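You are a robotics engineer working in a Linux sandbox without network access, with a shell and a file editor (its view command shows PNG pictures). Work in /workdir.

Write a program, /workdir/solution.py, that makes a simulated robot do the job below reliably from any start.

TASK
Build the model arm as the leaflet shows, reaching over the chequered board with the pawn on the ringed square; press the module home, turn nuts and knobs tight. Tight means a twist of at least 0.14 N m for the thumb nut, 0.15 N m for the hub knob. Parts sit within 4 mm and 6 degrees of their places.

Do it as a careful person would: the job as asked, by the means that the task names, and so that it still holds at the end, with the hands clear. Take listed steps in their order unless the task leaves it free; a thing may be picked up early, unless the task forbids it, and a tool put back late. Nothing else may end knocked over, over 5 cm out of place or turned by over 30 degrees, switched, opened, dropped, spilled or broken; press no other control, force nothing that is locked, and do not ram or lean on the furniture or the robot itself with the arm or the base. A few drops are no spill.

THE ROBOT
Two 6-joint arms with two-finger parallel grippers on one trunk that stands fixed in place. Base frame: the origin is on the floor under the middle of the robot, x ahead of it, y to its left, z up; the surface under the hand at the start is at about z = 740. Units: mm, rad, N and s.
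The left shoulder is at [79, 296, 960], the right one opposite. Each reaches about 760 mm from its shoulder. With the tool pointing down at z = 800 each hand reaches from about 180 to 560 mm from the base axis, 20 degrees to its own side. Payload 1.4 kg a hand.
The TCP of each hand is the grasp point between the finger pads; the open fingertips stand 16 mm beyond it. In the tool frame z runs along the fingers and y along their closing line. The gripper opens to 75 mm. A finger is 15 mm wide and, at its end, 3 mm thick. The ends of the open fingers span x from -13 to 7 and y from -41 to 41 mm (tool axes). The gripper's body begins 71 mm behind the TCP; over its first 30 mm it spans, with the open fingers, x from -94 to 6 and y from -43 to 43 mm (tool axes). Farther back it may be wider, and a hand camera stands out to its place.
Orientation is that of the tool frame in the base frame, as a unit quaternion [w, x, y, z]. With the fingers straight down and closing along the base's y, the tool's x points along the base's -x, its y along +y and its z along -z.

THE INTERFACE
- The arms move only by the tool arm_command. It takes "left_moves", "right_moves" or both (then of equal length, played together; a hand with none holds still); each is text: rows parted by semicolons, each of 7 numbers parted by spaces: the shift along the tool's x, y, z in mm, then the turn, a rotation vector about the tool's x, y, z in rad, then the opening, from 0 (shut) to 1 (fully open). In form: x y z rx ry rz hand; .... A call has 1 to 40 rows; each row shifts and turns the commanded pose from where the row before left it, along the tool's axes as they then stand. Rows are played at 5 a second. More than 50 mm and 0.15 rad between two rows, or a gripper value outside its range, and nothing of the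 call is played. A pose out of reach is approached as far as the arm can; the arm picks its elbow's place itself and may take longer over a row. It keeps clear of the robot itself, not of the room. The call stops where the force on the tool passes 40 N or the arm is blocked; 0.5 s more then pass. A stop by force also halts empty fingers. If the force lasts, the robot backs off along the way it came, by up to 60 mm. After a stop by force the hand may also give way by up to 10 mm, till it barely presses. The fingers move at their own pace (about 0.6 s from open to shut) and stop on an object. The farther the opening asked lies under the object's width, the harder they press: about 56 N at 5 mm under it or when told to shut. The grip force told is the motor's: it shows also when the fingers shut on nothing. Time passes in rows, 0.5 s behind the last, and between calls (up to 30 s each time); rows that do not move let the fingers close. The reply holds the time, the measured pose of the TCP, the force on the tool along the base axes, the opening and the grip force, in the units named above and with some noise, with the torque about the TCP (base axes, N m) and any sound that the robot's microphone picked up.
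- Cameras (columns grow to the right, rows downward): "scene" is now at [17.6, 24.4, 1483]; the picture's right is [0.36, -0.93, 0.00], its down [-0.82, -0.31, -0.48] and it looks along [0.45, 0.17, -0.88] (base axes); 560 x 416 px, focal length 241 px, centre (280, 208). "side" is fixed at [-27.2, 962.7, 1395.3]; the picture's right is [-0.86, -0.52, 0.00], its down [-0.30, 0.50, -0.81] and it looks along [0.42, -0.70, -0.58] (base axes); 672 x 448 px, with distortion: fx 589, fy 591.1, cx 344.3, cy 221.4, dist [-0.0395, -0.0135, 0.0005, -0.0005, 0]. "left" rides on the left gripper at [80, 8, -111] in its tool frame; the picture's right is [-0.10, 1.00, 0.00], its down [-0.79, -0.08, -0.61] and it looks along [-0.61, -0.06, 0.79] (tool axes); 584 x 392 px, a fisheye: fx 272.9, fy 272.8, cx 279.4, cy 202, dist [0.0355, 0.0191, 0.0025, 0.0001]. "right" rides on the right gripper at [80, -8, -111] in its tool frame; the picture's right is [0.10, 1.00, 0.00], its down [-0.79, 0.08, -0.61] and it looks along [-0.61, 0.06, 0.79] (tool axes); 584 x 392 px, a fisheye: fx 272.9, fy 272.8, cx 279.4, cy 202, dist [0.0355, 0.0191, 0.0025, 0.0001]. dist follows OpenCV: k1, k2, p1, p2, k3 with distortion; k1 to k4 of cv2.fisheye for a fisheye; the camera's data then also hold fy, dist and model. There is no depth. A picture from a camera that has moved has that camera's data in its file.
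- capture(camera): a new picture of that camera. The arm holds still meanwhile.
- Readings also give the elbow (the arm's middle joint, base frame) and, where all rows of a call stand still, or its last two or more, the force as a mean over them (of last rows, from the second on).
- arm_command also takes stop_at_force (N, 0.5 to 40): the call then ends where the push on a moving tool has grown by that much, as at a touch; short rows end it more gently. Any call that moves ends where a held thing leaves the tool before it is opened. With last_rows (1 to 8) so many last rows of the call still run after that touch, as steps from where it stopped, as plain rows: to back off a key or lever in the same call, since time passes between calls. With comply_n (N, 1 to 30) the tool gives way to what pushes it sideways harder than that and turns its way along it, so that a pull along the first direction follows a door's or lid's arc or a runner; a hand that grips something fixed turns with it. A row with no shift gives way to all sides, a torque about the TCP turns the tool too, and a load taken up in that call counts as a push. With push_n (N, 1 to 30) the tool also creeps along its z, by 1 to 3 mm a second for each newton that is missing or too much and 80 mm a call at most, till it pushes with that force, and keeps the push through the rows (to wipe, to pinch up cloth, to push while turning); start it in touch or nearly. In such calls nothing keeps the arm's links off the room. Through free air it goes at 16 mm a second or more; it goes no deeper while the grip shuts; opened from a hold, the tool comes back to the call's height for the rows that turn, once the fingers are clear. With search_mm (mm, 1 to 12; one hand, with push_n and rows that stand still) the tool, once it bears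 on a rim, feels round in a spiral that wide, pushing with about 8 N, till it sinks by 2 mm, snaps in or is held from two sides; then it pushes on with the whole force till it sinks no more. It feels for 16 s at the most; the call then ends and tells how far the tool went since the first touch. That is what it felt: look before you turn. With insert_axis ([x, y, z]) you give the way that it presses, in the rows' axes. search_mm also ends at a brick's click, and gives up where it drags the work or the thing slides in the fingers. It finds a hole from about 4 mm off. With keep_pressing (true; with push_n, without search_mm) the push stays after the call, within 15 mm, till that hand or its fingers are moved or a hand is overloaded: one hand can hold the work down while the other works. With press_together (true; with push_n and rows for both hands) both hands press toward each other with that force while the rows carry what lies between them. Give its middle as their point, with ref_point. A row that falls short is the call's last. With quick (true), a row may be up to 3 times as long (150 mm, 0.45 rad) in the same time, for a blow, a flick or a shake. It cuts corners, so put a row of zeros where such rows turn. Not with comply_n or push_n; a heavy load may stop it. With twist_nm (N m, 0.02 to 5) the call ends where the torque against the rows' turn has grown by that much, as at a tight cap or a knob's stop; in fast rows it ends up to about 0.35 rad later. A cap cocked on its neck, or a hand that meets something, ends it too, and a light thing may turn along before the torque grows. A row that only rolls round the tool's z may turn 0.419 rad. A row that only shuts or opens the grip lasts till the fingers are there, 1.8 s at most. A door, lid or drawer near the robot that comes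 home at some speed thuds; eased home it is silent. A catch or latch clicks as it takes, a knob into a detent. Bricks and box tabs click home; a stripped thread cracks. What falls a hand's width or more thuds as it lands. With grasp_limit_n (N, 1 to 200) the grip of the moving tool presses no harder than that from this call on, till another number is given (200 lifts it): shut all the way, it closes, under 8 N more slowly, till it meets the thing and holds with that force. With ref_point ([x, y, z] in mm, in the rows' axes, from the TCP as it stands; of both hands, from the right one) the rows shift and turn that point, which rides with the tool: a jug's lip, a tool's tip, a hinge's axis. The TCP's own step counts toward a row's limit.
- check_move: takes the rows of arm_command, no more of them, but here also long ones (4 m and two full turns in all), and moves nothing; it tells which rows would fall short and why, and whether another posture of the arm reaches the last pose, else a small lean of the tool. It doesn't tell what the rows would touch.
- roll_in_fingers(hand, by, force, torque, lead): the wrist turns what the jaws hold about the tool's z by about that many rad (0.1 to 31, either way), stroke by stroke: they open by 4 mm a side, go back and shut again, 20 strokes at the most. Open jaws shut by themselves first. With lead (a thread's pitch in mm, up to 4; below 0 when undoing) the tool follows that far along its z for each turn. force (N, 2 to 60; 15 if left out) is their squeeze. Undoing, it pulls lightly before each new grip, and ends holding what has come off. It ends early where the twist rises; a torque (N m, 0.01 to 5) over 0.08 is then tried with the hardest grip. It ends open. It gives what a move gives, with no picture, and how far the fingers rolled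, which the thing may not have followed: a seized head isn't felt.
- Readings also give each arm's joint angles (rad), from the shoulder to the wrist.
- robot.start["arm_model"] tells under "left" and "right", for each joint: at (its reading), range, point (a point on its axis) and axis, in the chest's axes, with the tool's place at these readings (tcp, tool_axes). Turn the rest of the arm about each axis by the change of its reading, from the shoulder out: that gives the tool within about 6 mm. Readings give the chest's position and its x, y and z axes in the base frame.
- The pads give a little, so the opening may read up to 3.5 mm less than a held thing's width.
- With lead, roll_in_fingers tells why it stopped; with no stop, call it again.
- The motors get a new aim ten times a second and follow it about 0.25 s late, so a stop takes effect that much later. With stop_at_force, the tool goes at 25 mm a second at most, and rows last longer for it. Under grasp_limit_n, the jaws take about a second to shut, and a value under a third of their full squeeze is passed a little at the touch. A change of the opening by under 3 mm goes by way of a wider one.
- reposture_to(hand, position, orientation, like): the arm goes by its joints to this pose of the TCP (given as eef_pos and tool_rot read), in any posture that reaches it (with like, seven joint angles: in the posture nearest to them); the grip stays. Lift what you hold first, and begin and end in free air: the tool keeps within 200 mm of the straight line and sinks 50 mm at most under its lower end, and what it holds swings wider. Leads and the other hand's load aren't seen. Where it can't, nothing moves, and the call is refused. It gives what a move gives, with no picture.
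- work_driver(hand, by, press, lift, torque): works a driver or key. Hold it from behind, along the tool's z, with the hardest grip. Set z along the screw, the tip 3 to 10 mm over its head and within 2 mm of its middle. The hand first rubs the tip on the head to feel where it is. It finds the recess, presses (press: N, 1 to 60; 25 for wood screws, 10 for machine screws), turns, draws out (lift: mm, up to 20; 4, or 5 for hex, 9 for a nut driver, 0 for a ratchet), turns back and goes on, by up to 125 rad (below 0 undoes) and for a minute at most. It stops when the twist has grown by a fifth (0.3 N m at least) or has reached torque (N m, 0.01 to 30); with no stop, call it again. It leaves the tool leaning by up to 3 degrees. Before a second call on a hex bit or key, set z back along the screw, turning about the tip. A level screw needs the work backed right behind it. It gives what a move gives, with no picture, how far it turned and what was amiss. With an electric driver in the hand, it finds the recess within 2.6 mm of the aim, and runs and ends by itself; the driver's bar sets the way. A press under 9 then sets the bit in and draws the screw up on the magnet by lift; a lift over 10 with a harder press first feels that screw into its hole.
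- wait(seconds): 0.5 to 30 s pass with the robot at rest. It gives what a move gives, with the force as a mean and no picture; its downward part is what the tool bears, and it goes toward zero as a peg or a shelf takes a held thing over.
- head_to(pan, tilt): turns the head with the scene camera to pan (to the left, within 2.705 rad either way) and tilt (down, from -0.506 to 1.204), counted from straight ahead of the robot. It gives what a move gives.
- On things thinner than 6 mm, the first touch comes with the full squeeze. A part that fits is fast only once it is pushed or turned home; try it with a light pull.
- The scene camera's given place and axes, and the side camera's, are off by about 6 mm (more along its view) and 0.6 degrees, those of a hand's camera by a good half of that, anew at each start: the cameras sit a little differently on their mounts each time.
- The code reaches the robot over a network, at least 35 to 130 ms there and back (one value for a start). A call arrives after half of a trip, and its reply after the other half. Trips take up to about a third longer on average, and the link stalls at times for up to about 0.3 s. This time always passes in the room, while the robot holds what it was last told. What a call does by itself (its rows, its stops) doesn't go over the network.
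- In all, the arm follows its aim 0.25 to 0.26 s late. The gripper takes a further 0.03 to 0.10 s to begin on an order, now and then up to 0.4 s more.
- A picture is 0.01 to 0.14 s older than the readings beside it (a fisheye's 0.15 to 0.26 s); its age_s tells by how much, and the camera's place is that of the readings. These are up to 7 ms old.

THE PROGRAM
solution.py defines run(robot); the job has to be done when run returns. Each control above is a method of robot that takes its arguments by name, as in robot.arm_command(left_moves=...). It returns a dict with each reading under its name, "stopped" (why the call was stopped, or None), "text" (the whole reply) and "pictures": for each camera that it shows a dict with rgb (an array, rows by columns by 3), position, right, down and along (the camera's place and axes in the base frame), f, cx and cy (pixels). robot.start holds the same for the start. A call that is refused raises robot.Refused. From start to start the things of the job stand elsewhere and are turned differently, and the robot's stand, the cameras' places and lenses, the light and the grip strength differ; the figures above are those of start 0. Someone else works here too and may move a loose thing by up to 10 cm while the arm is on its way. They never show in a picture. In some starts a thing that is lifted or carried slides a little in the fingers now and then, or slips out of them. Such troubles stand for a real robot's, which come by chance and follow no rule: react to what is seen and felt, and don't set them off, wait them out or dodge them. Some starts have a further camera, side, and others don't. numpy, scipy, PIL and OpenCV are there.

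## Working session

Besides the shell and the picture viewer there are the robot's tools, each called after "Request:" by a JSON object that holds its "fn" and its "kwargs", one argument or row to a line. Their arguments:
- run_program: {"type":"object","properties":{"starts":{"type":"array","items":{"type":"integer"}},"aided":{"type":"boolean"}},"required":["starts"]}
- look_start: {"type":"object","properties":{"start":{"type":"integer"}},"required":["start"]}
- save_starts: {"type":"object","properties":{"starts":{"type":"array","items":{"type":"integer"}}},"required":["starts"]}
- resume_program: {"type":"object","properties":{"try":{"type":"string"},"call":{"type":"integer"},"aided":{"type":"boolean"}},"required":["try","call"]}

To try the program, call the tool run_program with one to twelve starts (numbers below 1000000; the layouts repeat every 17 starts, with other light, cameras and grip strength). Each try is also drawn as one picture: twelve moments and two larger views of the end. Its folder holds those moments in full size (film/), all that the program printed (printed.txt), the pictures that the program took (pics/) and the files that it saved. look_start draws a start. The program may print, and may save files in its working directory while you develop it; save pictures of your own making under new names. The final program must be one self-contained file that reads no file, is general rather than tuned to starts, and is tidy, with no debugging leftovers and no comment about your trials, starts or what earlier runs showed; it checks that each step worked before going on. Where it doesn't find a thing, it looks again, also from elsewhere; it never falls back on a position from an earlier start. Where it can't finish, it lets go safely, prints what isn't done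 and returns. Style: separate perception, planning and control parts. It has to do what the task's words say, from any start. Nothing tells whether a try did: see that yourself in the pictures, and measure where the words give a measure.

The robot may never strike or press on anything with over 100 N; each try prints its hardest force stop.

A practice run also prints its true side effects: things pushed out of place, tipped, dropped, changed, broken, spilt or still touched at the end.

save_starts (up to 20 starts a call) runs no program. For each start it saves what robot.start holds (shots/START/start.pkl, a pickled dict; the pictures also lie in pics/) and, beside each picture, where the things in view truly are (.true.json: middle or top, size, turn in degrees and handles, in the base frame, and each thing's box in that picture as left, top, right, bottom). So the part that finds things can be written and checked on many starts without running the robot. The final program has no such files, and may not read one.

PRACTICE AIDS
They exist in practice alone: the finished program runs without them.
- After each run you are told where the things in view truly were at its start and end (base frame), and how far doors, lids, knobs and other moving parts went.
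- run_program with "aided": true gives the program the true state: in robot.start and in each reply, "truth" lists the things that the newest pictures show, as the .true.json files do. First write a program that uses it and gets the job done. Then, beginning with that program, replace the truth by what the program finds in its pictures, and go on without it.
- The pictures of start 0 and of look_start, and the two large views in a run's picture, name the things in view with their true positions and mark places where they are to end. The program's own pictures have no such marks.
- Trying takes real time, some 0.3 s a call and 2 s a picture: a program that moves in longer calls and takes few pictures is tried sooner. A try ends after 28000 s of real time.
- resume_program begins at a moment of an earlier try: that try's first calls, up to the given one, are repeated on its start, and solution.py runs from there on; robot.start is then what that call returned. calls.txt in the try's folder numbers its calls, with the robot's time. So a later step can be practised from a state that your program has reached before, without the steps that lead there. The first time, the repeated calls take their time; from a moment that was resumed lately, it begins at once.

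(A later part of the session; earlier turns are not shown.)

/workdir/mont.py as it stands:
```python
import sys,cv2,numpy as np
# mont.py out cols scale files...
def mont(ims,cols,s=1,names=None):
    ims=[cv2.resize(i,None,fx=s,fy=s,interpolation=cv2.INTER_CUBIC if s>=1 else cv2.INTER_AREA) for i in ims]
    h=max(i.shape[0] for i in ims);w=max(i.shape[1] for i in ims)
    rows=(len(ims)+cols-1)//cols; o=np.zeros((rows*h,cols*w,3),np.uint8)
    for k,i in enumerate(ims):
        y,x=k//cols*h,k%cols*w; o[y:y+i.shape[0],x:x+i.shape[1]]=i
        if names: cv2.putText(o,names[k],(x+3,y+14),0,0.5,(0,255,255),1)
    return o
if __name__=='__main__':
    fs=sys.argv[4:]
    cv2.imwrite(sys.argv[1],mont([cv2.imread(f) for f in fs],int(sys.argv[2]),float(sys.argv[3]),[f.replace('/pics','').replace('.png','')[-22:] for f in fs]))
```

```bash
cd /workdir; cat src/d_vision.py src/d_x_finding.py
```

```text
# =============================================================================
# Perception: fitting shapes to pictures
# =============================================================================

EDGE_SIGMA = 0.6
EDGE_DIRECTIONS = 12
LENS_CIRCLE = 312


class View:
    """A picture, the pose of its camera and the things known to be in the way."""

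    def __init__(self, picture, pose=None):
        self.image = picture["rgb"].astype(np.float32)
        self.focal = np.array([picture["f"], picture.get("fy", picture["f"])])
        self.centre = np.array([picture["cx"], picture["cy"]])
        self.fisheye = picture.get("model") == "fisheye"
        self.distortion = np.asarray(picture.get("dist", np.zeros(4)), float)
        axes = orthonormal(np.transpose([picture[key] for key in ("right", "down", "along")]))
        self.pose = make_pose(picture["position"], axes) if pose is None else pose
        self.hand = Shape()

    @property
    def eye(self):
        return self.pose[:3, 3]

    def project(self, points):
        local = (points - self.eye) @ self.pose[:3, :3]
        if self.fisheye:
            across = norm(local[..., :2]) + 1e-9
            angle = np.arctan2(across, local[..., 2])
            scale = angle * np.polyval(np.r_[self.distortion[::-1], 1], angle ** 2) / across
        else:
            scale = 1 / np.maximum(local[..., 2], 1e-3)
        return self.centre + self.focal * local[..., :2] * scale[..., None]

    def pixel_rates(self, points):
        """Pixels per mm of each point's motion along the three axes, as N x 3 x 2."""
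        return (self.project(points[:, None] + 0.01 * np.eye(3))
                - self.project(points)[:, None]) / 0.01

    def contains(self, pixels, border=4):
        size = np.array(self.image.shape[1::-1])
        inside = ((pixels > border) & (pixels < size - 1 - border)).all(-1)
        return inside & (norm(pixels - self.centre) < LENS_CIRCLE - border) if self.fisheye else inside

    def colours(self, pixels, interpolation=cv2.INTER_LINEAR):
        return cv2.remap(self.image, pixels.astype(np.float32), None, interpolation,
                         borderMode=cv2.BORDER_REPLICATE)

    def free_pixels(self, shape):
        """A mask of the picture that is 0 where the hand or a placed shape shows."""
        mask = np.ones(self.image.shape[:2], np.uint8)
        for corners in self.hand.solids + shape.solids:
            points = np.linspace(corners[:, None], corners[None], 5).reshape(-1, 3)
            points = points[(points - self.eye) @ self.pose[:3, 2] > 0]
            if len(points):
                cv2.fillConvexPoly(mask, cv2.convexHull(self.project(points).astype(np.int32)), 0)
        return cv2.erode(mask, np.ones((5, 5)))

    @cached_property
    def grain(self):
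        """The typical size of the colour slope where there is no edge."""
        smooth = cv2.GaussianBlur(self.image, (0, 0), 0.8)
        return 0.25 + 1.5 * np.percentile(norm(smooth[20:300, 62:-58] - smooth[20:300, 60:-60]) / 2, 35)

    @cached_property
    def edge_maps(self):
        """For each direction of an edge's normal, how clearly (0 to 255) each pixel shows one."""
        smooth = cv2.GaussianBlur(self.image, (0, 0), 0.8)
        dx, dy = (cv2.Sobel(smooth, cv2.CV_32F, a, 1 - a, scale=1 / 8) for a in (1, 0))
        xx, xy, yy = (cv2.transform(a * b, np.ones((1, 3))) for a, b in ((dx, dx), (dx, dy), (dy, dy)))
        around = cv2.dilate(xx + yy, np.ones((3, 3)))
        floor = np.float32((2.5 * self.grain) ** 2) + 0.3 * (xx + yy) + 0.7 * around
        maps = []
        for angle in np.arange(EDGE_DIRECTIONS, dtype=np.float32) * (2 * np.pi / EDGE_DIRECTIONS):
            aligned = (xx - yy) * np.cos(angle) + 2 * xy * np.sin(angle)
            maps.append(cv2.convertScaleAbs(np.maximum(2 * aligned - xx - yy, 0) / floor, alpha=255))
        return np.array(maps)

    def visible_edges(self, shape, others):
        """The edge samples of a placed shape that show, with their pixels and normals."""
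        edges = shape.edges_from(self.eye)
        edges = edges[self.contains(self.project(edges[:, :3]))]
        for blocker, margin in ((self.hand, 1.2), (shape, -0.05), (others, -0.3)):
            edges = edges[~blocker.hides(edges[:, :3], self.eye, margin)]
        pixels = self.project(edges[:, :3])
        along = unit(self.project(edges[:, :3] + 0.1 * edges[:, 3:6]) - pixels)
        return edges, pixels, along[:, ::-1] * (1, -1)

    def nearest_edges(self, edges, pixels, normals, reach):
        """How far along its normal each sample finds an edge, and how clear (0 to 1) that is."""
        offsets = np.arange(-reach - 1.5, reach + 1.6, 0.5)
        path = pixels[:, None] + normals[:, None] * offsets[:, None]
        along = (normals[:, ::-1] * (1, -1))[:, None]
        profile = sum(self.colours(path + along * aside, cv2.INTER_CUBIC)
                      for aside in (-1.2, 0, 1.2)) / 3
        slope = (profile[:, 4:] + profile[:, 3:-1] - profile[:, 1:-3] - profile[:, :-4]) / 3
        strength = norm(slope)
        brighter = ((self.project(edges[:, :3] + 0.1 * edges[:, 6:9]) - pixels) * normals).sum(1)
        before, here, after = strength[:, :-2], strength[:, 1:-1], strength[:, 2:]
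        offsets = offsets[3:-3]
        peak = (here >= before) & (here > after) & (here > 2 * self.grain)
        peak &= slope[:, 1:-1].sum(2) * brighter[:, None] >= 0
        best = (peak * np.sqrt(here) * np.exp(-(offsets / reach) ** 2)).argmax(1)
        before, here, after, peak = (a[np.arange(len(best)), best]
                                     for a in (before, here, after, peak))
        fraction = np.clip((after - before) / (2 * here - before - after + 1e-6), -1, 1)
        return offsets[best] + fraction / 4, peak * here ** 2 / (here ** 2 + (4 * self.grain) ** 2)


@dataclass
class Fit:
    pose: np.ndarray
    covariance: np.ndarray
    support: float
    samples: int
    surprise: float


def match_edges(view, shape, pose, others, reach):
    """Pairs of model points and picture edges: points, normals, places, clarity, weights."""
    edges, pixels, normals = view.visible_edges(shape.at(pose), others)
    offsets = clarity = np.zeros(0)
    if len(edges):
        offsets, clarity = view.nearest_edges(edges, pixels, normals, reach)
    return (transform(inverse(pose), edges[:, :3]), normals, (pixels * normals).sum(1) + offsets,
            clarity, edges[:, 9])


def refine(view, shape, prior, covariance, others=Shape(), start=None, reaches=(3, 2, 1.5)):
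    """The pose near the prior at which the shape's edges lie on those of the picture."""
    pose = prior if start is None else start
    stiffness = np.linalg.inv(covariance)
    for reach in reaches:
        local, normals, places, clarity, weights = match_edges(view, shape, pose, others, reach)
        rows = np.einsum("nij,nj->ni", step_rates(view, transform(pose, local), pose[:3, 3]), normals)
        for scale in (0.6 * reach, 0.4 * reach, 0.3 * reach):
            error = places - (view.project(transform(pose, local)) * normals).sum(1)
            trust = weights * clarity / (1 + (error / scale) ** 2) ** 1.5 / EDGE_SIGMA ** 2
            normal = stiffness + rows.T @ (rows * trust[:, None])
            pull = stiffness @ step_between(pose, prior) + rows.T @ (trust * error)
            pose = stepped(pose, np.linalg.solve(normal, pull))
    support = (weights * np.sqrt(clarity) * np.exp(-(error / 0.9) ** 2)).sum() / (weights.sum() + 3)
    step = step_between(prior, pose)
    return Fit(pose, np.linalg.inv(normal), support, len(local), step @ stiffness @ step)


def step_rates(view, points, pivot):
    """Pixels per unit of a step about a pivot, for each point, as N x 6 x 2."""
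    rates = view.pixel_rates(points)
    return np.concatenate([rates, np.cross((points - pivot)[..., None], rates, axis=1)], 1)


def search(view, shape, pose, covariance, others, count=2, points=110):
    """Rough poses within the doubt at which the shape lies on edges, with their scores."""
    edges, pixels, normals = view.visible_edges(shape.at(pose), others)
    if len(edges) < 10:
        return []
    weight = np.cumsum(edges[:, 9])
    keep = np.searchsorted(weight, (np.arange(points) + 0.5) / points * weight[-1])
    root = np.linalg.cholesky(covariance)
    motion = np.einsum("ik,nij->kjn", root, step_rates(view, edges[keep, :3], pose[:3, 3]))
    axes, sizes, modes = np.linalg.svd(motion.reshape(6, -1) / np.sqrt(points), full_matrices=False)
    modes = (modes * np.sqrt(points)).astype(np.float32)
    maps = view.edge_maps
    turn = np.arctan2(normals[keep, 1], normals[keep, 0]) / np.pi
    layer = np.rint(turn * len(maps)).astype(np.int32) % len(maps) * maps[0].size
    origin = pixels[keep].T.ravel().astype(np.float32) + 0.5

    def scores_of(trials):
        column, row = np.split((origin + trials.astype(np.float32) @ modes).astype(np.int32), 2, 1)
        return maps.take(layer + row * maps.shape[2] + column, mode="clip").mean(1) / 255

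    random = np.random.default_rng(0)
    matter = sizes > 0.6
    number = int(np.clip(12 * np.prod(np.maximum(1.6 * sizes, 1)), 150, 24000))
    trials = random.normal(size=(number, 6)) * 1.25 * sizes * matter
    for scatter in (1.3, 0.7, 0):
        scores = np.concatenate([scores_of(part) for part in np.array_split(trials, 8)])
        order = np.argsort(0.003 * ((trials / sizes) ** 2).sum(1) - scores)[:200]
        leaders = []
        while len(order) and len(leaders) < 12:
            leaders.append(order[0])
            order = order[norm(trials[order] - trials[order[0]]) > 3]
        offspring = random.normal(size=(len(leaders), min(number // 8, 90), 6)) * scatter * matter
        offspring[:, 0] = 0
        best, trials = trials[leaders], (trials[leaders][:, None] + offspring).reshape(-1, 6)
    return [(score, stepped(pose, root @ axes @ (trial / sizes)))
            for score, trial in zip(scores[leaders], best[:count])]


def locate(view, shape, pose, covariance, others=Shape(), count=2):
    """The best fit of a shape that lies within the doubt about its pose."""
    starts = [pose] + [start for _, start in search(view, shape, pose, covariance, others, count)]
    marks, fits = shape.edges[::5, :3], []
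    for start in starts:
        pixels = view.project(transform(start, marks))
        if all(norm(view.project(transform(fit.pose, marks)) - pixels).mean() > 1.2 for fit in fits):
            fits.append(refine(view, shape, pose, covariance, others, start))
    return max(fits, key=lambda fit: fit.support - 0.002 * fit.surprise)
# =============================================================================
# Perception: finding the parts on the table
# =============================================================================

TABLE_Z = 740.0
CELL = 2.5
MAP_CORNER, MAP_SIZE = np.array([130.0, -800.0]), (320, 640)


def round_kernel(radius):
    size = 2 * int(radius / CELL) + 1
    return cv2.getStructuringElement(cv2.MORPH_ELLIPSE, (size, size))


def footprint(shape, corner=MAP_CORNER, size=MAP_SIZE):
    """A mask of the cells under a placed shape; rows run along x and columns along y."""
    mask = np.zeros(size, np.uint8)
    for corners in shape.solids:
        cells = np.rint((corners[:, :2] - corner)[:, ::-1] / CELL * 16).astype(np.int32)
        cv2.fillConvexPoly(mask, cv2.convexHull(cells), 1, shift=4)
    return mask


def sight(view, points):
    """How good (0 to about 1) a view's line of sight to points on the table is."""
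    offset = view.eye - points
    return (offset[..., 2] / norm(offset)) ** 2 * (300 / np.maximum(norm(offset), 200)) ** 2


class TableMap:
    """The table from above, merged from the three best views of each cell."""

    def __init__(self, views, known=Shape()):
        cells = np.moveaxis(np.indices(MAP_SIZE), 0, -1)
        self.points = np.dstack([MAP_CORNER + CELL * cells, np.full(MAP_SIZE, TABLE_Z + 7)])
        layers = np.zeros((3, *MAP_SIZE, 5), np.float32)
        for view in views:
            layer = self._layer(view, known)
            for kept in layers:
                better = layer[..., 4] > kept[..., 4]
                kept[better], layer[better] = layer[better], kept[better]
        merged = np.median(np.where(layers[..., 4:] > 0.3 * layers[0, ..., 4:], layers, layers[0]), 0)
        self.hsv = cv2.cvtColor(merged[..., :3].copy(), cv2.COLOR_RGB2HSV)
        self.contrast = merged[..., 3]
        self.seen = layers[0, ..., 4] > 0

    def _layer(self, view, known):
        """Colour relative to the table's, contrast with the surroundings, and sight."""
        pixels = view.project(self.points).astype(np.float32)
        free = cv2.remap(view.free_pixels(known), pixels, None, cv2.INTER_NEAREST)
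        quality = sight(view, self.points) * view.contains(pixels) * free
        colour = view.colours(pixels)
        near = colour[quality >= 0.3 * quality.max()][::7]
        greyish = near[(near.min(1) > 0.6 * near.max(1)) & (near.max(1) > 60)]
        grey = np.median(greyish if len(greyish) else near, 0) + 1
        patched = np.where(quality[..., None] > 0, colour, grey).clip(0, 255)
        ground = cv2.medianBlur(patched.astype(np.uint8), 31) + 8.0
        edges = cv2.morphologyEx(patched, cv2.MORPH_GRADIENT, round_kernel(CELL))
        contrast = np.maximum(np.abs(patched + 8 - ground), edges / 1.5) / ground
        return np.dstack([colour / grey, ((contrast.max(2) - 0.07) / 0.15).clip(0, 1),
                          quality]).astype(np.float32)

    @cached_property
    def table(self):
        """A mask of the table's top."""
        grey = ((self.hsv[..., 1] < 0.2) & (self.hsv[..., 2] > 0.6)).astype(np.uint8)
        grey = cv2.morphologyEx(grey, cv2.MORPH_OPEN, round_kernel(10))
        outlines, _ = cv2.findContours(grey, cv2.RETR_EXTERNAL, cv2.CHAIN_APPROX_SIMPLE)
        areas = [cv2.contourArea(outline) for outline in outlines]
        large = [outline for outline, area in zip(outlines, areas) if area >= 0.2 * max(areas)]
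        mask = np.zeros(MAP_SIZE, np.uint8)
        return cv2.fillConvexPoly(mask, cv2.convexHull(np.concatenate(large)), 1) if large else mask

    def likeness(self, colours):
        hue, saturation, brightness = np.moveaxis(self.hsv, -1, 0)
        best = np.zeros(MAP_SIZE, np.float32)
        for hues, saturations, brightnesses in colours:
            beyond = [(np.abs(wrap(hue - np.mean(hues), 360)) - np.ptp(hues) / 2) / 12,
                      np.abs(saturation - saturation.clip(*saturations)) / 0.2,
                      np.abs(brightness - brightness.clip(*brightnesses)) / 0.3]
            best = np.maximum(best, 1 - np.max(beyond, 0), dtype=np.float32)
        return best

    def likely_places(self, kind, evidence, count):
        """Scores and poses at which the kind's footprint best covers a map of evidence."""
        shape = kind.shape
        half = int(shape.radius / CELL) + 5
        best, best_yaw = np.full(MAP_SIZE, -1.0), np.zeros(MAP_SIZE)
        centred = level_pose(*-shape.middle[:2])
        for yaw in np.linspace(0, np.pi, 1 if kind.turns > 2 else min(half, 30), endpoint=False):
            inside = footprint(shape.at(level_pose(yaw=yaw) @ centred), -CELL * half, (2 * half + 1,) * 2)
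            ring = cv2.dilate(inside, round_kernel(10)) - cv2.dilate(inside, round_kernel(CELL))
            score = cv2.filter2D(evidence, -1, inside / inside.sum() - 0.8 * ring / ring.sum())
            best_yaw[score > best] = yaw
            best = np.maximum(best, score)
        peaks = np.argwhere((best >= cv2.dilate(best, round_kernel(15))) & (best > 0.12))
        peaks = sorted(map(tuple, peaks), key=lambda cell: -best[cell])[:count]
        return [(best[cell], level_pose(*self.points[cell][:2], TABLE_Z, best_yaw[cell]) @ centred)
                for cell in peaks]

    def clutter(self, known):
        """Blocks over whatever stands on the table and is none of the known things."""
        unknown = ((self.contrast > 0.6) & (cv2.erode(self.table, round_kernel(20)) > 0)
                   & (cv2.dilate(footprint(known), round_kernel(15)) == 0)
                   & ((self.hsv[..., 1] > 0.25) | (self.hsv[..., 2] > 0.9))).astype(np.uint8)
        unknown = cv2.morphologyEx(unknown, cv2.MORPH_CLOSE, round_kernel(10))
        unknown = cv2.morphologyEx(unknown, cv2.MORPH_OPEN, round_kernel(15))
        blocks = []
        for outline in cv2.findContours(unknown, cv2.RETR_EXTERNAL, cv2.CHAIN_APPROX_SIMPLE)[0]:
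            centre, radius = cv2.minEnclosingCircle(outline)
            width = 2 * CELL * radius
            blocks.append(cone(*MAP_CORNER + CELL * np.flip(centre), TABLE_Z, TABLE_Z + 60, width, width))
        return joined(blocks)


def best_views(views, point, others, count):
    usable = [view for view in views if view.contains(view.project(point), 12)
              and not view.hand.hides(point[None], view.eye, 3)[0]
              and not others.hides(point[None], view.eye, 0)[0]]
    return sorted(usable, key=lambda view: -sight(view, point))[:count]


def examine(views, kind, pose, others, shift=4.0):
    """The kind's best fit near a place, at any turn: its mean support and its pose."""
    shape = kind.shape
    middle = transform(pose, shape.middle)
    views = best_views(views, middle, others, 3)
    if not views:
        return 0.0, pose
    slender = shape.radius > 40
    yaws = np.arange(0, 359.0 / kind.turns, 180 if slender else 30) * DEG
    starts = []
    for start in (turned(pose, UP * yaw, middle) for yaw in yaws):
        lever = step_carrier(start[:3, 3] - middle)
        doubt = lever @ spread([shift, shift, 1], [0.1, 0.1, 3 if slender else 9]) @ lever.T
        starts += search(views[0], shape, start, doubt, others, 1)
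    best = 0.0, pose
    for _, start in sorted(starts, key=lambda entry: -entry[0])[:3]:
        doubt = spread([1.5, 1.5, 1], [0.2, 0.2, 1 if slender else 3])
        first = refine(views[0], shape, start, doubt, others)
        if first.support > max(best[0] - 0.1, 0.3):
            fits = [first] + [locate(view, shape, first.pose, doubt, others, 1) for view in views[1:]]
            support = np.average([fit.support for fit in fits], weights=[fit.samples + 1 for fit in fits])
            if support > best[0]:
                best = support, first.pose
    return best


def find_parts(views, table_map, wanted, others):
    """Kind and pose of as many of the wanted parts as the views show."""
    free = (cv2.dilate(footprint(others), round_kernel(CELL)) == 0) * table_map.table
    candidates = []
    for kind in dict.fromkeys(wanted):
        evidence = table_map.likeness(kind.colours) * table_map.contrast * free
        places = table_map.likely_places(kind, evidence, wanted.count(kind) + 4)
        for cover, place in places:
            if cover > 0.4 * places[0][0]:
                support, pose = examine(views, kind, place, others, 3 + kind.shape.height / 15)
                if support > 0.5:
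                    candidates.append((support + 0.3 * cover + 0.04 * np.log(kind.shape.radius),
                                       kind, pose))
    wanted, found, taken = list(wanted), [], np.zeros(MAP_SIZE, np.uint8)
    for _, kind, pose in sorted(candidates, key=lambda entry: -entry[0]):
        cells = footprint(kind.shape.at(pose))
        if kind in wanted and (cells & taken).sum() < 0.2 * cells.sum():
            wanted.remove(kind)
            found.append((kind, level_pose(*pose[:2, 3], TABLE_Z, yaw_of(pose))))
            taken |= cells
    return found


def find_baseboard(view):
    table_map = TableMap([view])
    places = table_map.likely_places(BASEBOARD, table_map.likeness(BASEBOARD.colours), 3)
    support, pose = max((examine([view], BASEBOARD, place, Shape(), 10) for _, place in places),
                        key=lambda entry: entry[0], default=(0, None))
    return level_pose(*pose[:2, 3], TABLE_Z, yaw_of(pose)) if support > 0.5 else None


def find_leaflet(view, board):
    """The pose of the leaflet, which leans on its easel behind the baseboard."""
    guesses = [level_pose(board[0, 3] + behind, board[1, 3], TABLE_Z, yaw * DEG)
               for behind in (150, 220, 290) for yaw in (-12, 0, 12)]
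    doubt = spread([30, 40, 1], [0.3, 1.5, 5])
    fit = max((locate(view, LEAFLET_SHAPE, guess, doubt) for guess in guesses),
              key=lambda fit: fit.support)
    return fit.pose if fit.support > 0.5 else None
```

```bash
cd /workdir; cat src/e_belief.py src/f_kinematics.py dev.py rec.py
```

```text
# =============================================================================
# Perception: where the hands and the parts are believed to be
# =============================================================================

SIDES = ("left", "right")

# How far an arm's true pose may be from its reading, as standard deviations.
JOINT_OFFSET = np.array([0.5, 0.7, 0.7, 3.0, 2.2, 2.4]) * DEG
JOINT_SAG = np.array([0.01, 0.1, 0.2, 0.8, 0.8, 0.5]) * DEG
JOINT_PLAY = np.array([0.08, 0.03, 0.03, 0.04, 0.06, 0.06]) * DEG
BASE_ERROR = np.r_[14, 7, 8, np.array([0.4, 1.0, 0.5]) * DEG]
LOCAL_ERROR = np.r_[0.6, 0.6, 0.6, np.full(3, 0.11) * DEG]
FLEX_ERROR = np.array([0.04, 0.03])
LENGTH_ERROR = 4.0
ARM_ERRORS = np.r_[JOINT_OFFSET, JOINT_SAG, JOINT_PLAY, BASE_ERROR, FLEX_ERROR, LENGTH_ERROR,
                   LOCAL_ERROR]
USUAL_FLEX = 0.12  # mm that the links yield, unseen by the motors, to 1 N from below
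PLAY_TRAVEL = 0.004


@dataclass
class Posture:
    """An arm as its motors tell it; `play` is the way (-1 to 1) that each joint went last."""
    pose: np.ndarray
    joints: np.ndarray
    play: np.ndarray
    force: np.ndarray


class Belief:
    """A Kalman filter over the errors of the arms' readings and the poses of things.

    A thing's pose is kept in the base frame or, if it rides on a hand as a
    camera or a held part does, in that hand's tool frame.
    """

    def __init__(self, kinematics):
        self.kinematics = kinematics
        self.postures, self.poses, self.carriers = {}, {}, {}
        self.errors = {side: np.zeros(len(ARM_ERRORS)) for side in SIDES}
        self.rows = {side: np.arange(len(ARM_ERRORS)) + i * len(ARM_ERRORS)
                     for i, side in enumerate(SIDES)}
        self.covariance = np.diag(np.tile(ARM_ERRORS, 2) ** 2)
        self._tools = {}

    def _true_tool(self, side, posture):
        """The tool's true pose at a posture, and its step per unit of each of the arm's errors."""
        arm = self.kinematics[side]
        offset, sag, play, others = np.split(self.errors[side], [6, 12, 18])
        _, load, nominal = arm.jacobian_and_load(posture.joints)
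        jacobian, _, bent = arm.jacobian_and_load(posture.joints + offset + sag * load
                                                  + play * posture.play)
        tool = bent @ inverse(nominal) @ posture.pose
        shifts = np.c_[posture.force * (1, 1, 0), posture.force * UP, tool[:3, 2]]
        rest = np.c_[step_carrier(tool[:3, 3] - arm.base), np.eye(6, 3) @ shifts, np.eye(6)]
        return (stepped(raised(tool, USUAL_FLEX * posture.force[2]), rest @ others),
                np.c_[jacobian, jacobian * load, jacobian * posture.play, rest])

    def _posture_after(self, side, pose, joints, force):
        last = self.postures.get(side, Posture(pose, joints, np.zeros(6), force))
        play = (last.play + (joints - last.joints) / PLAY_TRAVEL).clip(-1, 1)
        return Posture(pose, joints, play, force)

    def arm_moved(self, side, pose, joints, force=np.zeros(3)):
        posture = self._posture_after(side, pose, joints, force)
        step = step_between(self.postures.get(side, posture).pose, pose)
        travel = norm(step[:3]) + 150 * norm(step[3:])
        kept = np.exp(-travel / 200 - 0.03 * min(travel, 1))
        local = self.rows[side][-6:]
        self.errors[side][-6:] *= kept
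        self.covariance[local] *= kept
        self.covariance[:, local] *= kept
        self.covariance[local, local] += (1 - kept ** 2) * LOCAL_ERROR ** 2
        self.postures[side] = posture
        self._tools[side] = self._true_tool(side, posture)

    def tool(self, side, posture=None):
        return (self._true_tool(side, posture) if posture else self._tools[side])[0]

    def reading_for(self, side, tool):
        """The pose that the arm will read when its tool truly has this pose."""
        reading = stepped(tool, step_between(self.tool(side), self.postures[side].pose))
        for _ in range(2):
            joints = self.kinematics[side].joints(reading)
            if not np.isnan(joints).any():
                posture = self._posture_after(side, reading, joints, np.zeros(3))
                reading = stepped(reading, step_between(self.tool(side, posture), tool))
        return reading

    def pose(self, thing):
        side = self.carriers.get(thing)
        return self.tool(side) @ self.poses[thing] if side else self.poses[thing]

    def _rates(self, thing, point):
        """The step of a thing or a hand, referred to a point, per unit of each state."""
        rates = np.zeros((6, len(self.covariance)))
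        if thing in SIDES:
            lever = point - self.tool(thing)[:3, 3]
            rates[:, self.rows[thing]] = step_carrier(lever) @ self._tools[thing][1]
        elif thing is not None:
            side = self.carriers.get(thing)
            axes = self.tool(side)[:3, :3] if side else np.eye(3)
            rates = self._rates(side, point)
            rates[:, self.rows[thing]] = (step_carrier(point - self.pose(thing)[:3, 3])
                                          @ np.kron(np.eye(2), axes))
        return rates

    def put(self, thing, pose, doubt, moves_with=None, carrier=None):
        """Sets a thing's pose in the base frame; it shares the error of `moves_with`."""
        if thing not in self.rows:
            self.rows[thing] = len(self.covariance) + np.arange(6)
            self.covariance = np.pad(self.covariance, (0, 6))
        frame = self.tool(carrier) if carrier else np.eye(4)
        to_frame = np.kron(np.eye(2), frame[:3, :3].T)
        rates = to_frame @ (self._rates(moves_with, pose[:3, 3]) - self._rates(carrier, pose[:3, 3]))
        rows = self.rows[thing]
        self.covariance[rows] = rates @ self.covariance
        self.covariance[:, rows] = self.covariance @ rates.T
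        self.covariance[np.ix_(rows, rows)] += to_frame @ doubt @ to_frame.T
        self.poses[thing], self.carriers[thing] = inverse(frame) @ pose, carrier

    def loosen(self, things, doubt, pivot=None):
        """The things may have moved, as one, by a step with this covariance about a point."""
        pivot = self.pose(things[0])[:3, 3] if pivot is None else pivot
        effect = np.zeros((len(self.covariance), 6))
        for thing in things:
            side = self.carriers.get(thing)
            axes = self.tool(side)[:3, :3] if side else np.eye(3)
            effect[self.rows[thing]] = (np.kron(np.eye(2), axes.T)
                                        @ step_carrier(self.pose(thing)[:3, 3] - pivot))
        self.covariance += effect @ doubt @ effect.T

    def doubt(self, thing, observer):
        """Covariance of the thing's pose relative to a camera, a hand or another thing."""
        point = self.pose(thing)[:3, 3]
        rates = self._rates(thing, point) - self._rates(observer, point)
        return rates @ self.covariance @ rates.T

    def learn(self, thing, observer, doubt_before, pose, doubt_after):
        """Takes in a better estimate of the thing's pose as the observer finds it."""
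        point = self.pose(thing)[:3, 3]
        rates = self._rates(thing, point) - self._rates(observer, point)
        gain = np.linalg.solve(doubt_before, rates @ self.covariance).T
        change = gain @ step_between(self.pose(thing), pose)
        self.covariance -= gain @ (doubt_before - doubt_after) @ gain.T
        self.covariance = (self.covariance + self.covariance.T) / 2
        for key, rows in self.rows.items():
            if key in SIDES:
                self.errors[key] += change[rows]
                self._tools[key] = self._true_tool(key, self.postures[key])
            else:
                self.poses[key] = stepped(self.poses[key], change[rows])

    def measure(self, thing, observer, pose, noise):
        """Takes in a measurement of the thing's pose relative to the observer."""
        before = self.doubt(thing, observer) + spread(0.01, 0.01)
        gain = before @ np.linalg.inv(before + noise)
        found = stepped(self.pose(thing), gain @ step_between(self.pose(thing), pose))
        self.learn(thing, observer, before, found, before - gain @ before)
# =============================================================================
# Planning: what an arm can reach
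# =============================================================================

MOVING_JOINTS = [0, 1, 3, 4, 5, 6]
LINK_MASSES = np.array([1.4, 1.0, 0.45, 0.4, 0.7])
LEAST_ELBOW_BEND = 0.3


class Kinematics:
    """One arm: a turntable, three pitch joints, a sideways wrist joint and a roll joint."""

    def __init__(self, model, chest):
        self.rest = np.array(model["at"])[MOVING_JOINTS]
        self.limits = np.array(model["range"])[MOVING_JOINTS]
        self.limits[2, 0] = max(self.limits[2, 0], LEAST_ELBOW_BEND)
        self.points = transform(chest, np.array(model["point"])[MOVING_JOINTS])
        self.axes = unit(np.array(model["axis"])[MOVING_JOINTS]) @ chest[:3, :3].T
        self.tool = chest @ make_pose(model["tcp"], orthonormal(np.transpose(model["tool_axes"])))
        self.base = self.points[0]
        wrist = self.points[5] + self.axes[5] * ((self.points[4] - self.points[5]) @ self.axes[5])
        self.wrist = transform(inverse(self.tool), wrist)
        self.shoulder = np.array([norm((self.points[1] - self.base)[:2]), self.points[1, 2]])
        self.lengths = norm(np.diff(np.vstack([self.points[1:4], wrist]), axis=0))
        self.rest_angles = self._angles(self.tool)
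        self.signs = np.sign([wrap(self._angles(self.forward(self.rest + step)) - self.rest_angles)[i]
                              for i, step in enumerate(0.02 * np.eye(6))])

    def chain(self, joints):
        """A point on each joint's axis, the axes, and the tool's pose."""
        motion, points, axes = np.eye(4), [], []
        for point, axis, angle in zip(self.points, self.axes, joints - self.rest):
            points.append(transform(motion, point))
            axes.append(motion[:3, :3] @ axis)
            motion = turned(motion, axes[-1] * angle, points[-1])
        return np.array(points), np.array(axes), motion @ self.tool

    def forward(self, joints):
        return self.chain(joints)[2]

    def jacobian_and_load(self, joints):
        """The tool's step per rad of each joint, gravity's torque (N m) on each, the tool's pose."""
        points, axes, tool = self.chain(joints)
        middles = np.vstack([(points[1:3] + points[2:4]) / 2, points[4:], points[5] + 30 * tool[:3, 2]])
        borne = np.triu(np.tile(LINK_MASSES, (6, 1)), -1)
        moments = 9.81e-3 * (borne @ middles - borne.sum(1)[:, None] * points)
        load = moments[:, 0] * axes[:, 1] - moments[:, 1] * axes[:, 0]
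        return np.c_[np.cross(axes, tool[:3, 3] - points), axes].T, load, tool

    def _angles(self, poses):
        """The arm's geometric angles at tool poses; NaN beyond its reach."""
        wrist = poses[..., :3, :3] @ self.wrist + poses[..., :3, 3]
        offset = (wrist - self.base) * (1, 1, 0)
        out = unit(offset)
        aside = np.cross(UP, out)
        finger, closing = poses[..., :3, 2], poses[..., :3, 1]
        pitch = np.arctan2(finger[..., 2], (finger * out).sum(-1))
        swing = np.arcsin((finger * aside).sum(-1).clip(-1, 1))
        roll = np.arctan2((np.cross(aside, closing) * finger).sum(-1), (aside * closing).sum(-1))
        upper, fore, hand = self.lengths
        ahead = norm(offset) - self.shoulder[0] - hand * np.cos(pitch)
        above = wrist[..., 2] - self.shoulder[1] - hand * np.sin(pitch)
        cosine = (ahead ** 2 + above ** 2 - upper ** 2 - fore ** 2) / (2 * upper * fore)
        bend = np.where(np.abs(cosine) < 1, np.arccos(np.clip(cosine, -1, 1)), np.nan)
        lift = np.arctan2(above, ahead) + np.arctan2(fore * np.sin(bend), upper + fore * np.cos(bend))
        return np.stack([np.arctan2(out[..., 1], out[..., 0]), lift, bend,
                         pitch - lift + bend, swing, roll], -1)

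    def joints(self, poses):
        return self.rest + self.signs * (self._angles(np.asarray(poses)) - self.rest_angles)

    def margin(self, poses):
        """How far the joint nearest to its end is from it; negative out of reach."""
        joints = self.joints(poses)
        room = np.minimum(joints - self.limits[:, 0], self.limits[:, 1] - joints).min(-1)
        return np.nan_to_num(room, nan=-1.0)

    def bearing(self, point):
        return np.arctan2(point[1] - self.base[1], point[0] - self.base[0])
import glob,pickle,os,sys,time,json
os.environ.setdefault('OPENBLAS_NUM_THREADS','1')
for _f in sorted(glob.glob('/workdir/src/*.py')): exec(compile(open(_f).read(),_f,'exec'))
from mont import mont
np.set_printoptions(suppress=True,precision=2,linewidth=170)
def shots(f):
    o=[];h=open(f,'rb')
    while True:
        try:o.append(pickle.load(h))
        except Exception: return o
def overlay(view,shapes,others=None,size=500,pad=12,gamma=0.7,box_=None):
    others=others or Shape()
    px=[view.visible_edges(s,others)[1] for s in shapes]; a=np.concatenate(px)
    if len(a)==0: a=np.array([[0,0],[583,391.]])
    c=(a.min(0)+a.max(0))/2; h=(a.max(0)-a.min(0)).max()/2+pad
    if box_ is not None: c,h=np.array(box_[:2],float),box_[2]
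    s=size/(2*h); M=np.array([[s,0,size/2-s*c[0]],[0,s,size/2-s*c[1]]])
    im=cv2.warpAffine(view.image,M,(size,size),flags=cv2.INTER_CUBIC)
    im=np.ascontiguousarray((255*(im.clip(0,255)/255)**gamma).astype(np.uint8)[...,::-1])
    for p,col in zip(px,[(0,255,0),(255,0,255),(255,255,0),(0,0,255)]*9):
        for u in p@M[:,:2].T+M[:,2]: cv2.circle(im,tuple(np.rint(u*16).astype(int)),12,col,-1,cv2.LINE_AA,4)
    return im
def sv(step): return np.r_[step[:3],step[3:]/DEG].round(2)
def record(d):
    R=shots(d+'/rec.pkl'); fs=sorted((int(os.path.basename(f).split('_')[0]),f) for f in glob.glob(d+'/pics/*.png'))
    caps=[c for c in R if c['name']=='capture']
    for c,(i,f) in zip(caps,fs[len(fs)-len(caps):]): c['file']=f
    return pickle.load(open(d+'/start.pkl','rb')),R
def picture(d,c):
    (k,p),=c['reply']['pictures'].items(); return k,dict(p,rgb=cv2.imread(c['file'])[...,::-1])
"""Development only: records every call and reply."""
import pickle,time
class Rec:
    def __init__(s,robot):
        s._r=robot; s.start=robot.start; s.Refused=robot.Refused; s.tag=''; s._f=open('rec.pkl','wb'); s.n=0; s.last=robot.start
        pickle.dump(robot.start,open('start.pkl','wb'))
    def __getattr__(s,name):
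        def call(**kw):
            r=getattr(s._r,name)(**kw); s.n+=1
            if 't' in r: s.last=r
            q=dict(r); q['pictures']={k:{a:b for a,b in p.items() if a!='rgb'} for k,p in r.get('pictures',{}).items()}
            pickle.dump(dict(n=s.n,name=name,kw=kw,tag=s.tag,reply=q),s._f); s._f.flush()
            return r
        return call
```

```bash
cd /workdir; cat t15.py t20.py solution.py
```

```text
from dev import *
np.set_printoptions(precision=1)
E=[]
for n in map(int,sys.argv[1:]):
    t0=time.time()
    d='runs/006_start%d'%n; st,R=record(d)
    K={s:Kinematics(st['arm_model'][s],make_pose(st['chest position'])) for s in SIDES}; W=Belief(K)
    def feed(r):
      for s in SIDES:
        q=np.array(r[s+'_joint angles'])[MOVING_JOINTS]; W.arm_moved(s,make_pose(r[s+'_eef_pos'],K[s].forward(q)[:3,:3]),q)
    feed(st)
    for s in SIDES:
        v=View(st['pictures'][s]); T=W.tool(s)
        f=locate(v,finger_outline(75),T,spread([2.5,2.5,4],.35,v.pose),count=4); print('%.2f'%f.support,sv(step_between(T,f.pose)),end=' ')
        W.put(s+'cam',T@inverse(f.pose)@v.pose,spread(.01,.01),s,s); W.loosen([s+'cam'],spread(.5,.3),T[:3,3])
    b=[t for t in st['truth'] if 'baseb' in t['name']][0]
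    W.put('b',level_pose(*b['centre'][:2],740,b['yaw']*DEG),spread([.3,.3,.01],[.01,.01,.3])); V=[]; print()
    for c in R:
        if c['tag']not in('scene','survey'): break
        if c['name']!='capture': feed(c['reply']); continue
        s,p=picture(d,c)
        if s=='scene': continue
        v=View(p,W.pose(s+'cam')); v.hand=hand_shape(75).at(W.tool(s)); V.append((s,p,W.postures[s]))
        D=W.doubt('b',s+'cam')+spread(.15,.05); T=W.pose('b')
        f=locate(v,BASEBOARD.shape,T,D,count=3)
        ok=f.support>.6 and f.samples>(800 if np.trace(D[:3,:3])>16 else 300)
        ok&=W.postures[s].joints[3]+W.errors[s][3]<1.45
        if ok: W.learn('b',s+'cam',D,f.pose,f.covariance)
        print('%s%.2f/%d/%.0f%s'%(s[0],f.support,f.samples,norm(step_between(T,f.pose)[:3]),'' if ok else '!'),end=' ')
    out=[]
    for s,p,po in V:
        T=W.tool(s,po); out.append((p,T@W.poses[s+'cam'],T))
    pickle.dump((out,W.pose('b')),open('v/survey%d.pkl'%n,'wb')); print('%.1fs'%(time.time()-t0)); E+=[W.errors[s]/ARM_ERRORS for s in SIDES]
print(np.mean(E,0)[:24].reshape(4,6),np.std(E,0)[:24].reshape(4,6))
from dev import *
import dev
NAMES={v:k for k,v in vars(dev).items() if isinstance(v,Kind)}
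TR={'model pawn':PAWN,'driver board':DRIVER_BOARD,'battery pack':BATTERY,'shoulder servo':SHOULDER_SERVO,'elbow servo':ELBOW_SERVO,'clamp bar':CLAMP_BAR,'servo horn':HORN,'upper arm':UPPER_ARM,'counterweight':COUNTERWEIGHT,'forearm':FOREARM,'finger servo':FINGER_SERVO,'model gripper':LOADED_STAND,'push rod':PUSH_ROD}
if __name__=='__main__':
  ims=[]; ex=dev.examine; LOG=[]
  def ex2(v,k,*a): r=ex(v,k,*a); LOG.append((k,)+r); return r
  dev.examine=ex2
  for n in map(int,sys.argv[1:]):
    d='runs/006_start%d'%n; st,R=record(d); sc=View(picture(d,R[2])[1]); out,B=pickle.load(open('v/survey%d.pkl'%n,'rb')); t0=time.time()
    b=find_baseboard(sc); l=find_leaflet(sc,b); t1=time.time()
    print(n,'board',sv(step_between(B,b))[[0,1,5]].round(),'leaflet',None if l is None else (sv(step_between(level_pose(*b[:3,3]),l)).round(),round(refine(sc,LEAFLET_SHAPE,l,spread(1,1)).support,2)),end=' ')
    V=[]
    for p,C,T in out: v=View(p,C); v.hand=hand_shape(75).at(T); V.append(v)
    known=BASEBOARD.shape.at(B)+(LEAFLET_SHAPE.at(B@inverse(b)@l) if l is not None else Shape()); tm=TableMap(V,known); LOG.clear()
    wanted=[LOADED_STAND if s.kind is MODEL_GRIPPER else s.kind for s in STEPS]; found=find_parts(V,tm,wanted,known)
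    print('found',len(found),'%.1f+%.1fs'%(t1-t0,time.time()-t1),end=' ')
    for t in st['truth']:
        if t['name'] in TR:
            k=TR[t['name']]; e=min([(norm(transform(P,k.shape.middle)[:2]-t['centre'][:2]),abs(wrap(yaw_of(P)/DEG-t['yaw'],360/k.turns))*(k.turns<9)) for kk,P in found if kk is k],default=(999,0))
            if e[0]>4 or e[1]>6: print('BAD',t['name'],np.round(e),end=' ')
    for k,P in found:
        near=[(s,kk) for kk,s,Q in LOG if norm(transform(Q,kk.shape.middle)[:2]-transform(P,k.shape.middle)[:2])<12]; s=max(s for s,kk in near if kk is k); r=max([(s,NAMES[kk]) for s,kk in near if kk is not k],default=(0,''))
        if s<.65 or r[0]>s-.08: print('[%s %.2f vs %s %.2f]'%(NAMES[k],s,r[1],r[0]),end='')
    print()
    al=known+joined(k.shape.at(P) for k,P in found); cl=tm.clutter(al)
    pickle.dump((B,B@inverse(b)@l,[(NAMES[k],P) for k,P in found],cl.solids,tm.table),open('v/found%d.pkl'%n,'wb'))
    im=np.ascontiguousarray((cv2.cvtColor(tm.hsv,cv2.COLOR_HSV2BGR)*150).clip(0,255).astype(np.uint8))
    for m,c in ((footprint(al),(0,255,0)),(footprint(cl),(0,0,255)),(tm.table,(255,255,0))): cv2.drawContours(im,cv2.findContours(m,cv2.RETR_LIST,cv2.CHAIN_APPROX_NONE)[0],-1,c,1)
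    ims.append(im)
  cv2.imwrite('v/a.png',mont(ims,3))
import sys; sys.path.insert(0,'/workdir')
from dev import *
from rec import Rec
DOWN=np.diag([-1.,1,-1])
def tool(p,yaw=0,lean=0): return make_pose(p,rotation((0,0,yaw))@rotation((0,-lean,0))@DOWN)
def run(robot):
    n=int(os.getcwd().split('start')[-1])%17
    R=Rec(robot); st=robot.start; rng=np.random.default_rng(n)
    K={s:Kinematics(st['arm_model'][s],make_pose(st['chest position'])) for s in SIDES}
    read=lambda s:quaternion_pose(R.last[s+'_eef_pos'],R.last[s+'_tool_rot'])
    C={s:read(s) for s in SIDES}; G={s:1. for s in SIDES}
    def play(paths,**kw):
        rows={}
        for s,P in paths.items():
            rows[s]=[]
            for T in P:
                D=inverse(C[s])@T; C[s]=T; rows[s].append(' '.join('%.5f'%v for v in np.r_[D[:3,3],rotation_vector(D),G[s]]))
        for i in range(0,len(P),40): R.arm_command(**{s+'_moves':';'.join(r[i:i+40]) for s,r in rows.items()},**kw)
    def jmove(goals,settle=2):
        q={s:(K[s].joints(C[s]),K[s].joints(T)) for s,T in goals.items()}
        m=int(max(max(np.abs(a-b).sum()/0.2,(np.abs(a-b)[[0,4,5]].sum()+abs((a-b)[1:4].sum()))/.13) for a,b in q.values()))+2
        m=max(m,int(max(norm(C[s][:3,3]-T[:3,3]) for s,T in goals.items())/30)+1)
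        play({s:[K[s].forward(a+(b-a)*min(i/m,1)) for i in range(1,m+1+settle)] for s,(a,b) in q.items()})
    def lmove(s,T,step=10,settle=2,**kw):
        d=step_between(C[s],T); m=int(max(norm(d[:3])/step,norm(d[3:])/.1))+1
        play({s:[stepped(C[s],d*min(i/m,1)) for i in range(1,m+1+settle)]},**kw)
    def polar(s,b,r,lean,z=930):
        b=b*DEG*(1 if s=='left' else -1); return tool(np.r_[K[s].base[:2]+r*np.array([np.cos(b),np.sin(b)]),z],b,lean*DEG)
    R.tag='scene'
    jmove({s:polar(s,35,290,-10) for s in SIDES})
    R.head_to(pan=0.1,tilt=0.95); R.capture(camera='scene')
    R.tag='survey'
    seq=[(35,290,-10),(30,410,0),(25,520,20),(-10,520,20),(-5,410,0),(-5,290,-10)]; inner=[(-45,290,-10),(-40,410,0),(-35,520,20)]
    for a in seq:
        jmove({s:polar(s,*a) for s in SIDES})
        for s in SIDES: R.capture(camera=s)
    for s in SIDES:
        for a in inner: jmove({s:polar(s,*a)}); R.capture(camera=s)
        jmove({s:polar(s,15,290,0,950)})
    b=[t for t in st['truth'] if 'baseb' in t['name']][0]; B=level_pose(*b['centre'][:2],740,b['yaw']*DEG)
    s='left' if n%2==0 else 'right'; k=K[s]
    if n in(0,1):
        R.tag='stairs'; jmove({s:polar(s,-15,420,0,900)}); q=k.joints(C[s])
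        for j in (0,1,2,3,4,5):
            R.tag='stairs%d'%j
            for d in [20,2,2,2]+[-3]*10:
                q[j]+=d*1e-3; play({s:[k.forward(q)]*2})
        R.tag='still'
        for i in range(6): play({s:[k.forward(q)]*2})
        R.tag='wait'
        for i in range(6): R.wait(seconds=0.5)
    if n in(2,3,4,5,6,7):
        W=np.array([4,9,8,8,2.5,4])*1e-3*[0,0,0,0.6,1,1,0.8,0.8][n]
        T=polar(s,-15,420,0,915); jmove({s:T}); q=k.joints(T); pl=np.zeros(6)
        for i in range(45):
            R.tag='fine'
            T=shifted(T,np.r_[rng.normal(0,1,2),-3 if i%9<8 else 24]); q2=k.joints(T); pl=(pl+(q2-q)/0.0007).clip(-1,1); q=q2
            R.tag=('fine',T)
            if n<6: play({s:[k.forward(q+W*pl)]*3})
            else: play({s:[k.forward(q+W/0.8*a) for a in (2,-1.8,1.6,-1.4,1.2,-1,.8,-.6,.3,0)]})
    if n in(8,9,10,11):
        G[s]=0; p=transform(B,(40,-38,18)); R.tag='go'
        s=min(SIDES,key=lambda s:norm(K[s].base-p)); k=K[s]; G[s]=0
        T=next(T for l in (0,10,20,30) if k.margin([raised(T:=tool(p,k.bearing(p),l*DEG),130),shifted(T,transform(B,(-42,-45,118))-p)]).min()>.08)
        jmove({s:raised(T,130)}); lmove(s,raised(T,25),20); R.capture(camera=s)
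        R.tag='press'
        for z in (20,15,10,5,0,-5,-10,-15,-20,-25,-30,-25,-20,-10,0,10,25):
            lmove(s,raised(T,z),5,settle=3); R.capture(camera=s)
        for f in (3,8):
            R.tag='stop%d'%f; lmove(s,raised(T,-25),4,settle=0,stop_at_force=f); R.wait(seconds=.6); R.capture(camera=s)
            C[s]=read(s); lmove(s,raised(T,25))
        R.tag='push'; lmove(s,raised(T,10)); play({s:[C[s]]*15},push_n=10); R.wait(seconds=.6); R.capture(camera=s); C[s]=read(s); lmove(s,raised(T,30))
        R.tag='drag'; lmove(s,raised(T,-20),5); R.capture(camera=s)
        for y in (5,10,15,20,30): lmove(s,shifted(T,(0,y,-20)),5); R.capture(camera=s)
        lmove(s,raised(T,100)); R.capture(camera=s)
        R.tag='side'; T=shifted(T,transform(B,(-42,-45,18))-p); lmove(s,raised(T,100)); lmove(s,raised(T,-6),8); R.capture(camera=s)
        for y in (10,20,25,30,35,40): lmove(s,shifted(T,B[:3,0]*y-UP*6),5); R.capture(camera=s)
        lmove(s,raised(T,-6)); lmove(s,raised(T,100)); R.capture(camera=s)
```

```bash
cd /workdir; ls start0/pics v | head -80; cat mont.py up.py; ls runs runs/006_start0 runs/005_start0/pics | head -120
```

```text
start0/pics:
000_left.json
000_left.png
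000_right.json
000_right.png
000_scene.json
000_scene.png
000_side.json
000_side.png

v:
a.png
b.png
cam17.pkl
found0.pkl
found1.pkl
meas.pkl
p0.png
p1.png
p2.png
p3.png
survey0.pkl
survey1.pkl
survey10.pkl
survey11.pkl
survey2.pkl
survey3.pkl
survey4.pkl
survey5.pkl
survey6.pkl
survey7.pkl
survey8.pkl
survey9.pkl
views0.pkl
import sys,cv2,numpy as np
# mont.py out cols scale files...
def mont(ims,cols,s=1,names=None):
    ims=[cv2.resize(i,None,fx=s,fy=s,interpolation=cv2.INTER_CUBIC if s>=1 else cv2.INTER_AREA) for i in ims]
    h=max(i.shape[0] for i in ims);w=max(i.shape[1] for i in ims)
    rows=(len(ims)+cols-1)//cols; o=np.zeros((rows*h,cols*w,3),np.uint8)
    for k,i in enumerate(ims):
        y,x=k//cols*h,k%cols*w; o[y:y+i.shape[0],x:x+i.shape[1]]=i
        if names: cv2.putText(o,names[k],(x+3,y+14),0,0.5,(0,255,255),1)
    return o
if __name__=='__main__':
    fs=sys.argv[4:]
    cv2.imwrite(sys.argv[1],mont([cv2.imread(f) for f in fs],int(sys.argv[2]),float(sys.argv[3]),[f.replace('/pics','').replace('.png','')[-22:] for f in fs]))
import sys,cv2
# up.py in out scale [x0 y0 x1 y1]
im=cv2.imread(sys.argv[1]); s=float(sys.argv[3])
if len(sys.argv)>4:
    x0,y0,x1,y1=map(int,sys.argv[4:8]); im=im[y0:y1,x0:x1]
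cv2.imwrite(sys.argv[2],cv2.resize(im,None,fx=s,fy=s,interpolation=cv2.INTER_CUBIC))
runs:
002_start1
003_start0
004_start0
005_start0
005_start17
005_start34
006_start0
006_start1
006_start10
006_start11
006_start2
006_start3
006_start4
006_start5
006_start6
006_start7
006_start8
006_start9

runs/005_start0/pics:
000_left.json
000_left.png
000_right.json
000_right.png
000_scene.json
000_scene.png
000_side.json
000_side.png
007_left.json
007_left.png
010_left.json
010_left.png
012_left.json
012_left.png
014_left.json
014_left.png
017_left.json
017_left.png
022_left.json
022_left.png
024_left.json
024_left.png
027_left.json
027_left.png
029_left.json
029_left.png
034_left.json
034_left.png
036_left.json
036_left.png
039_left.json
039_left.png
041_left.json
041_left.png
046_left.json
046_left.png
048_left.json
048_left.png
051_left.json
051_left.png
053_left.json
053_left.png
058_left.json
058_left.png
060_left.json
060_left.png
063_left.json
063_left.png
065_left.json
065_left.png
070_left.json
070_left.png
073_left.json
073_left.png
075_left.json
075_left.png
077_left.json
077_left.png
080_left.json
080_left.png
085_left.json
085_left.png
087_left.json
087_left.png
090_left.json
090_left.png
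092_left.json
092_left.png
097_left.json
097_left.png
099_left.json
099_left.png
102_left.json
102_left.png
104_left.json
104_left.png
109_left.json
109_left.png
111_left.json
111_left.png
113_left.json
113_left.png
116_left.json
116_left.png
120_left.json
120_left.png
123_left.json
123_left.png
125_left.json
125_left.png
127_left.json
127_left.png
134_right.json
134_right.png
137_right.json
137_right.png
139_right.json
139_right.png
141_right.json
```

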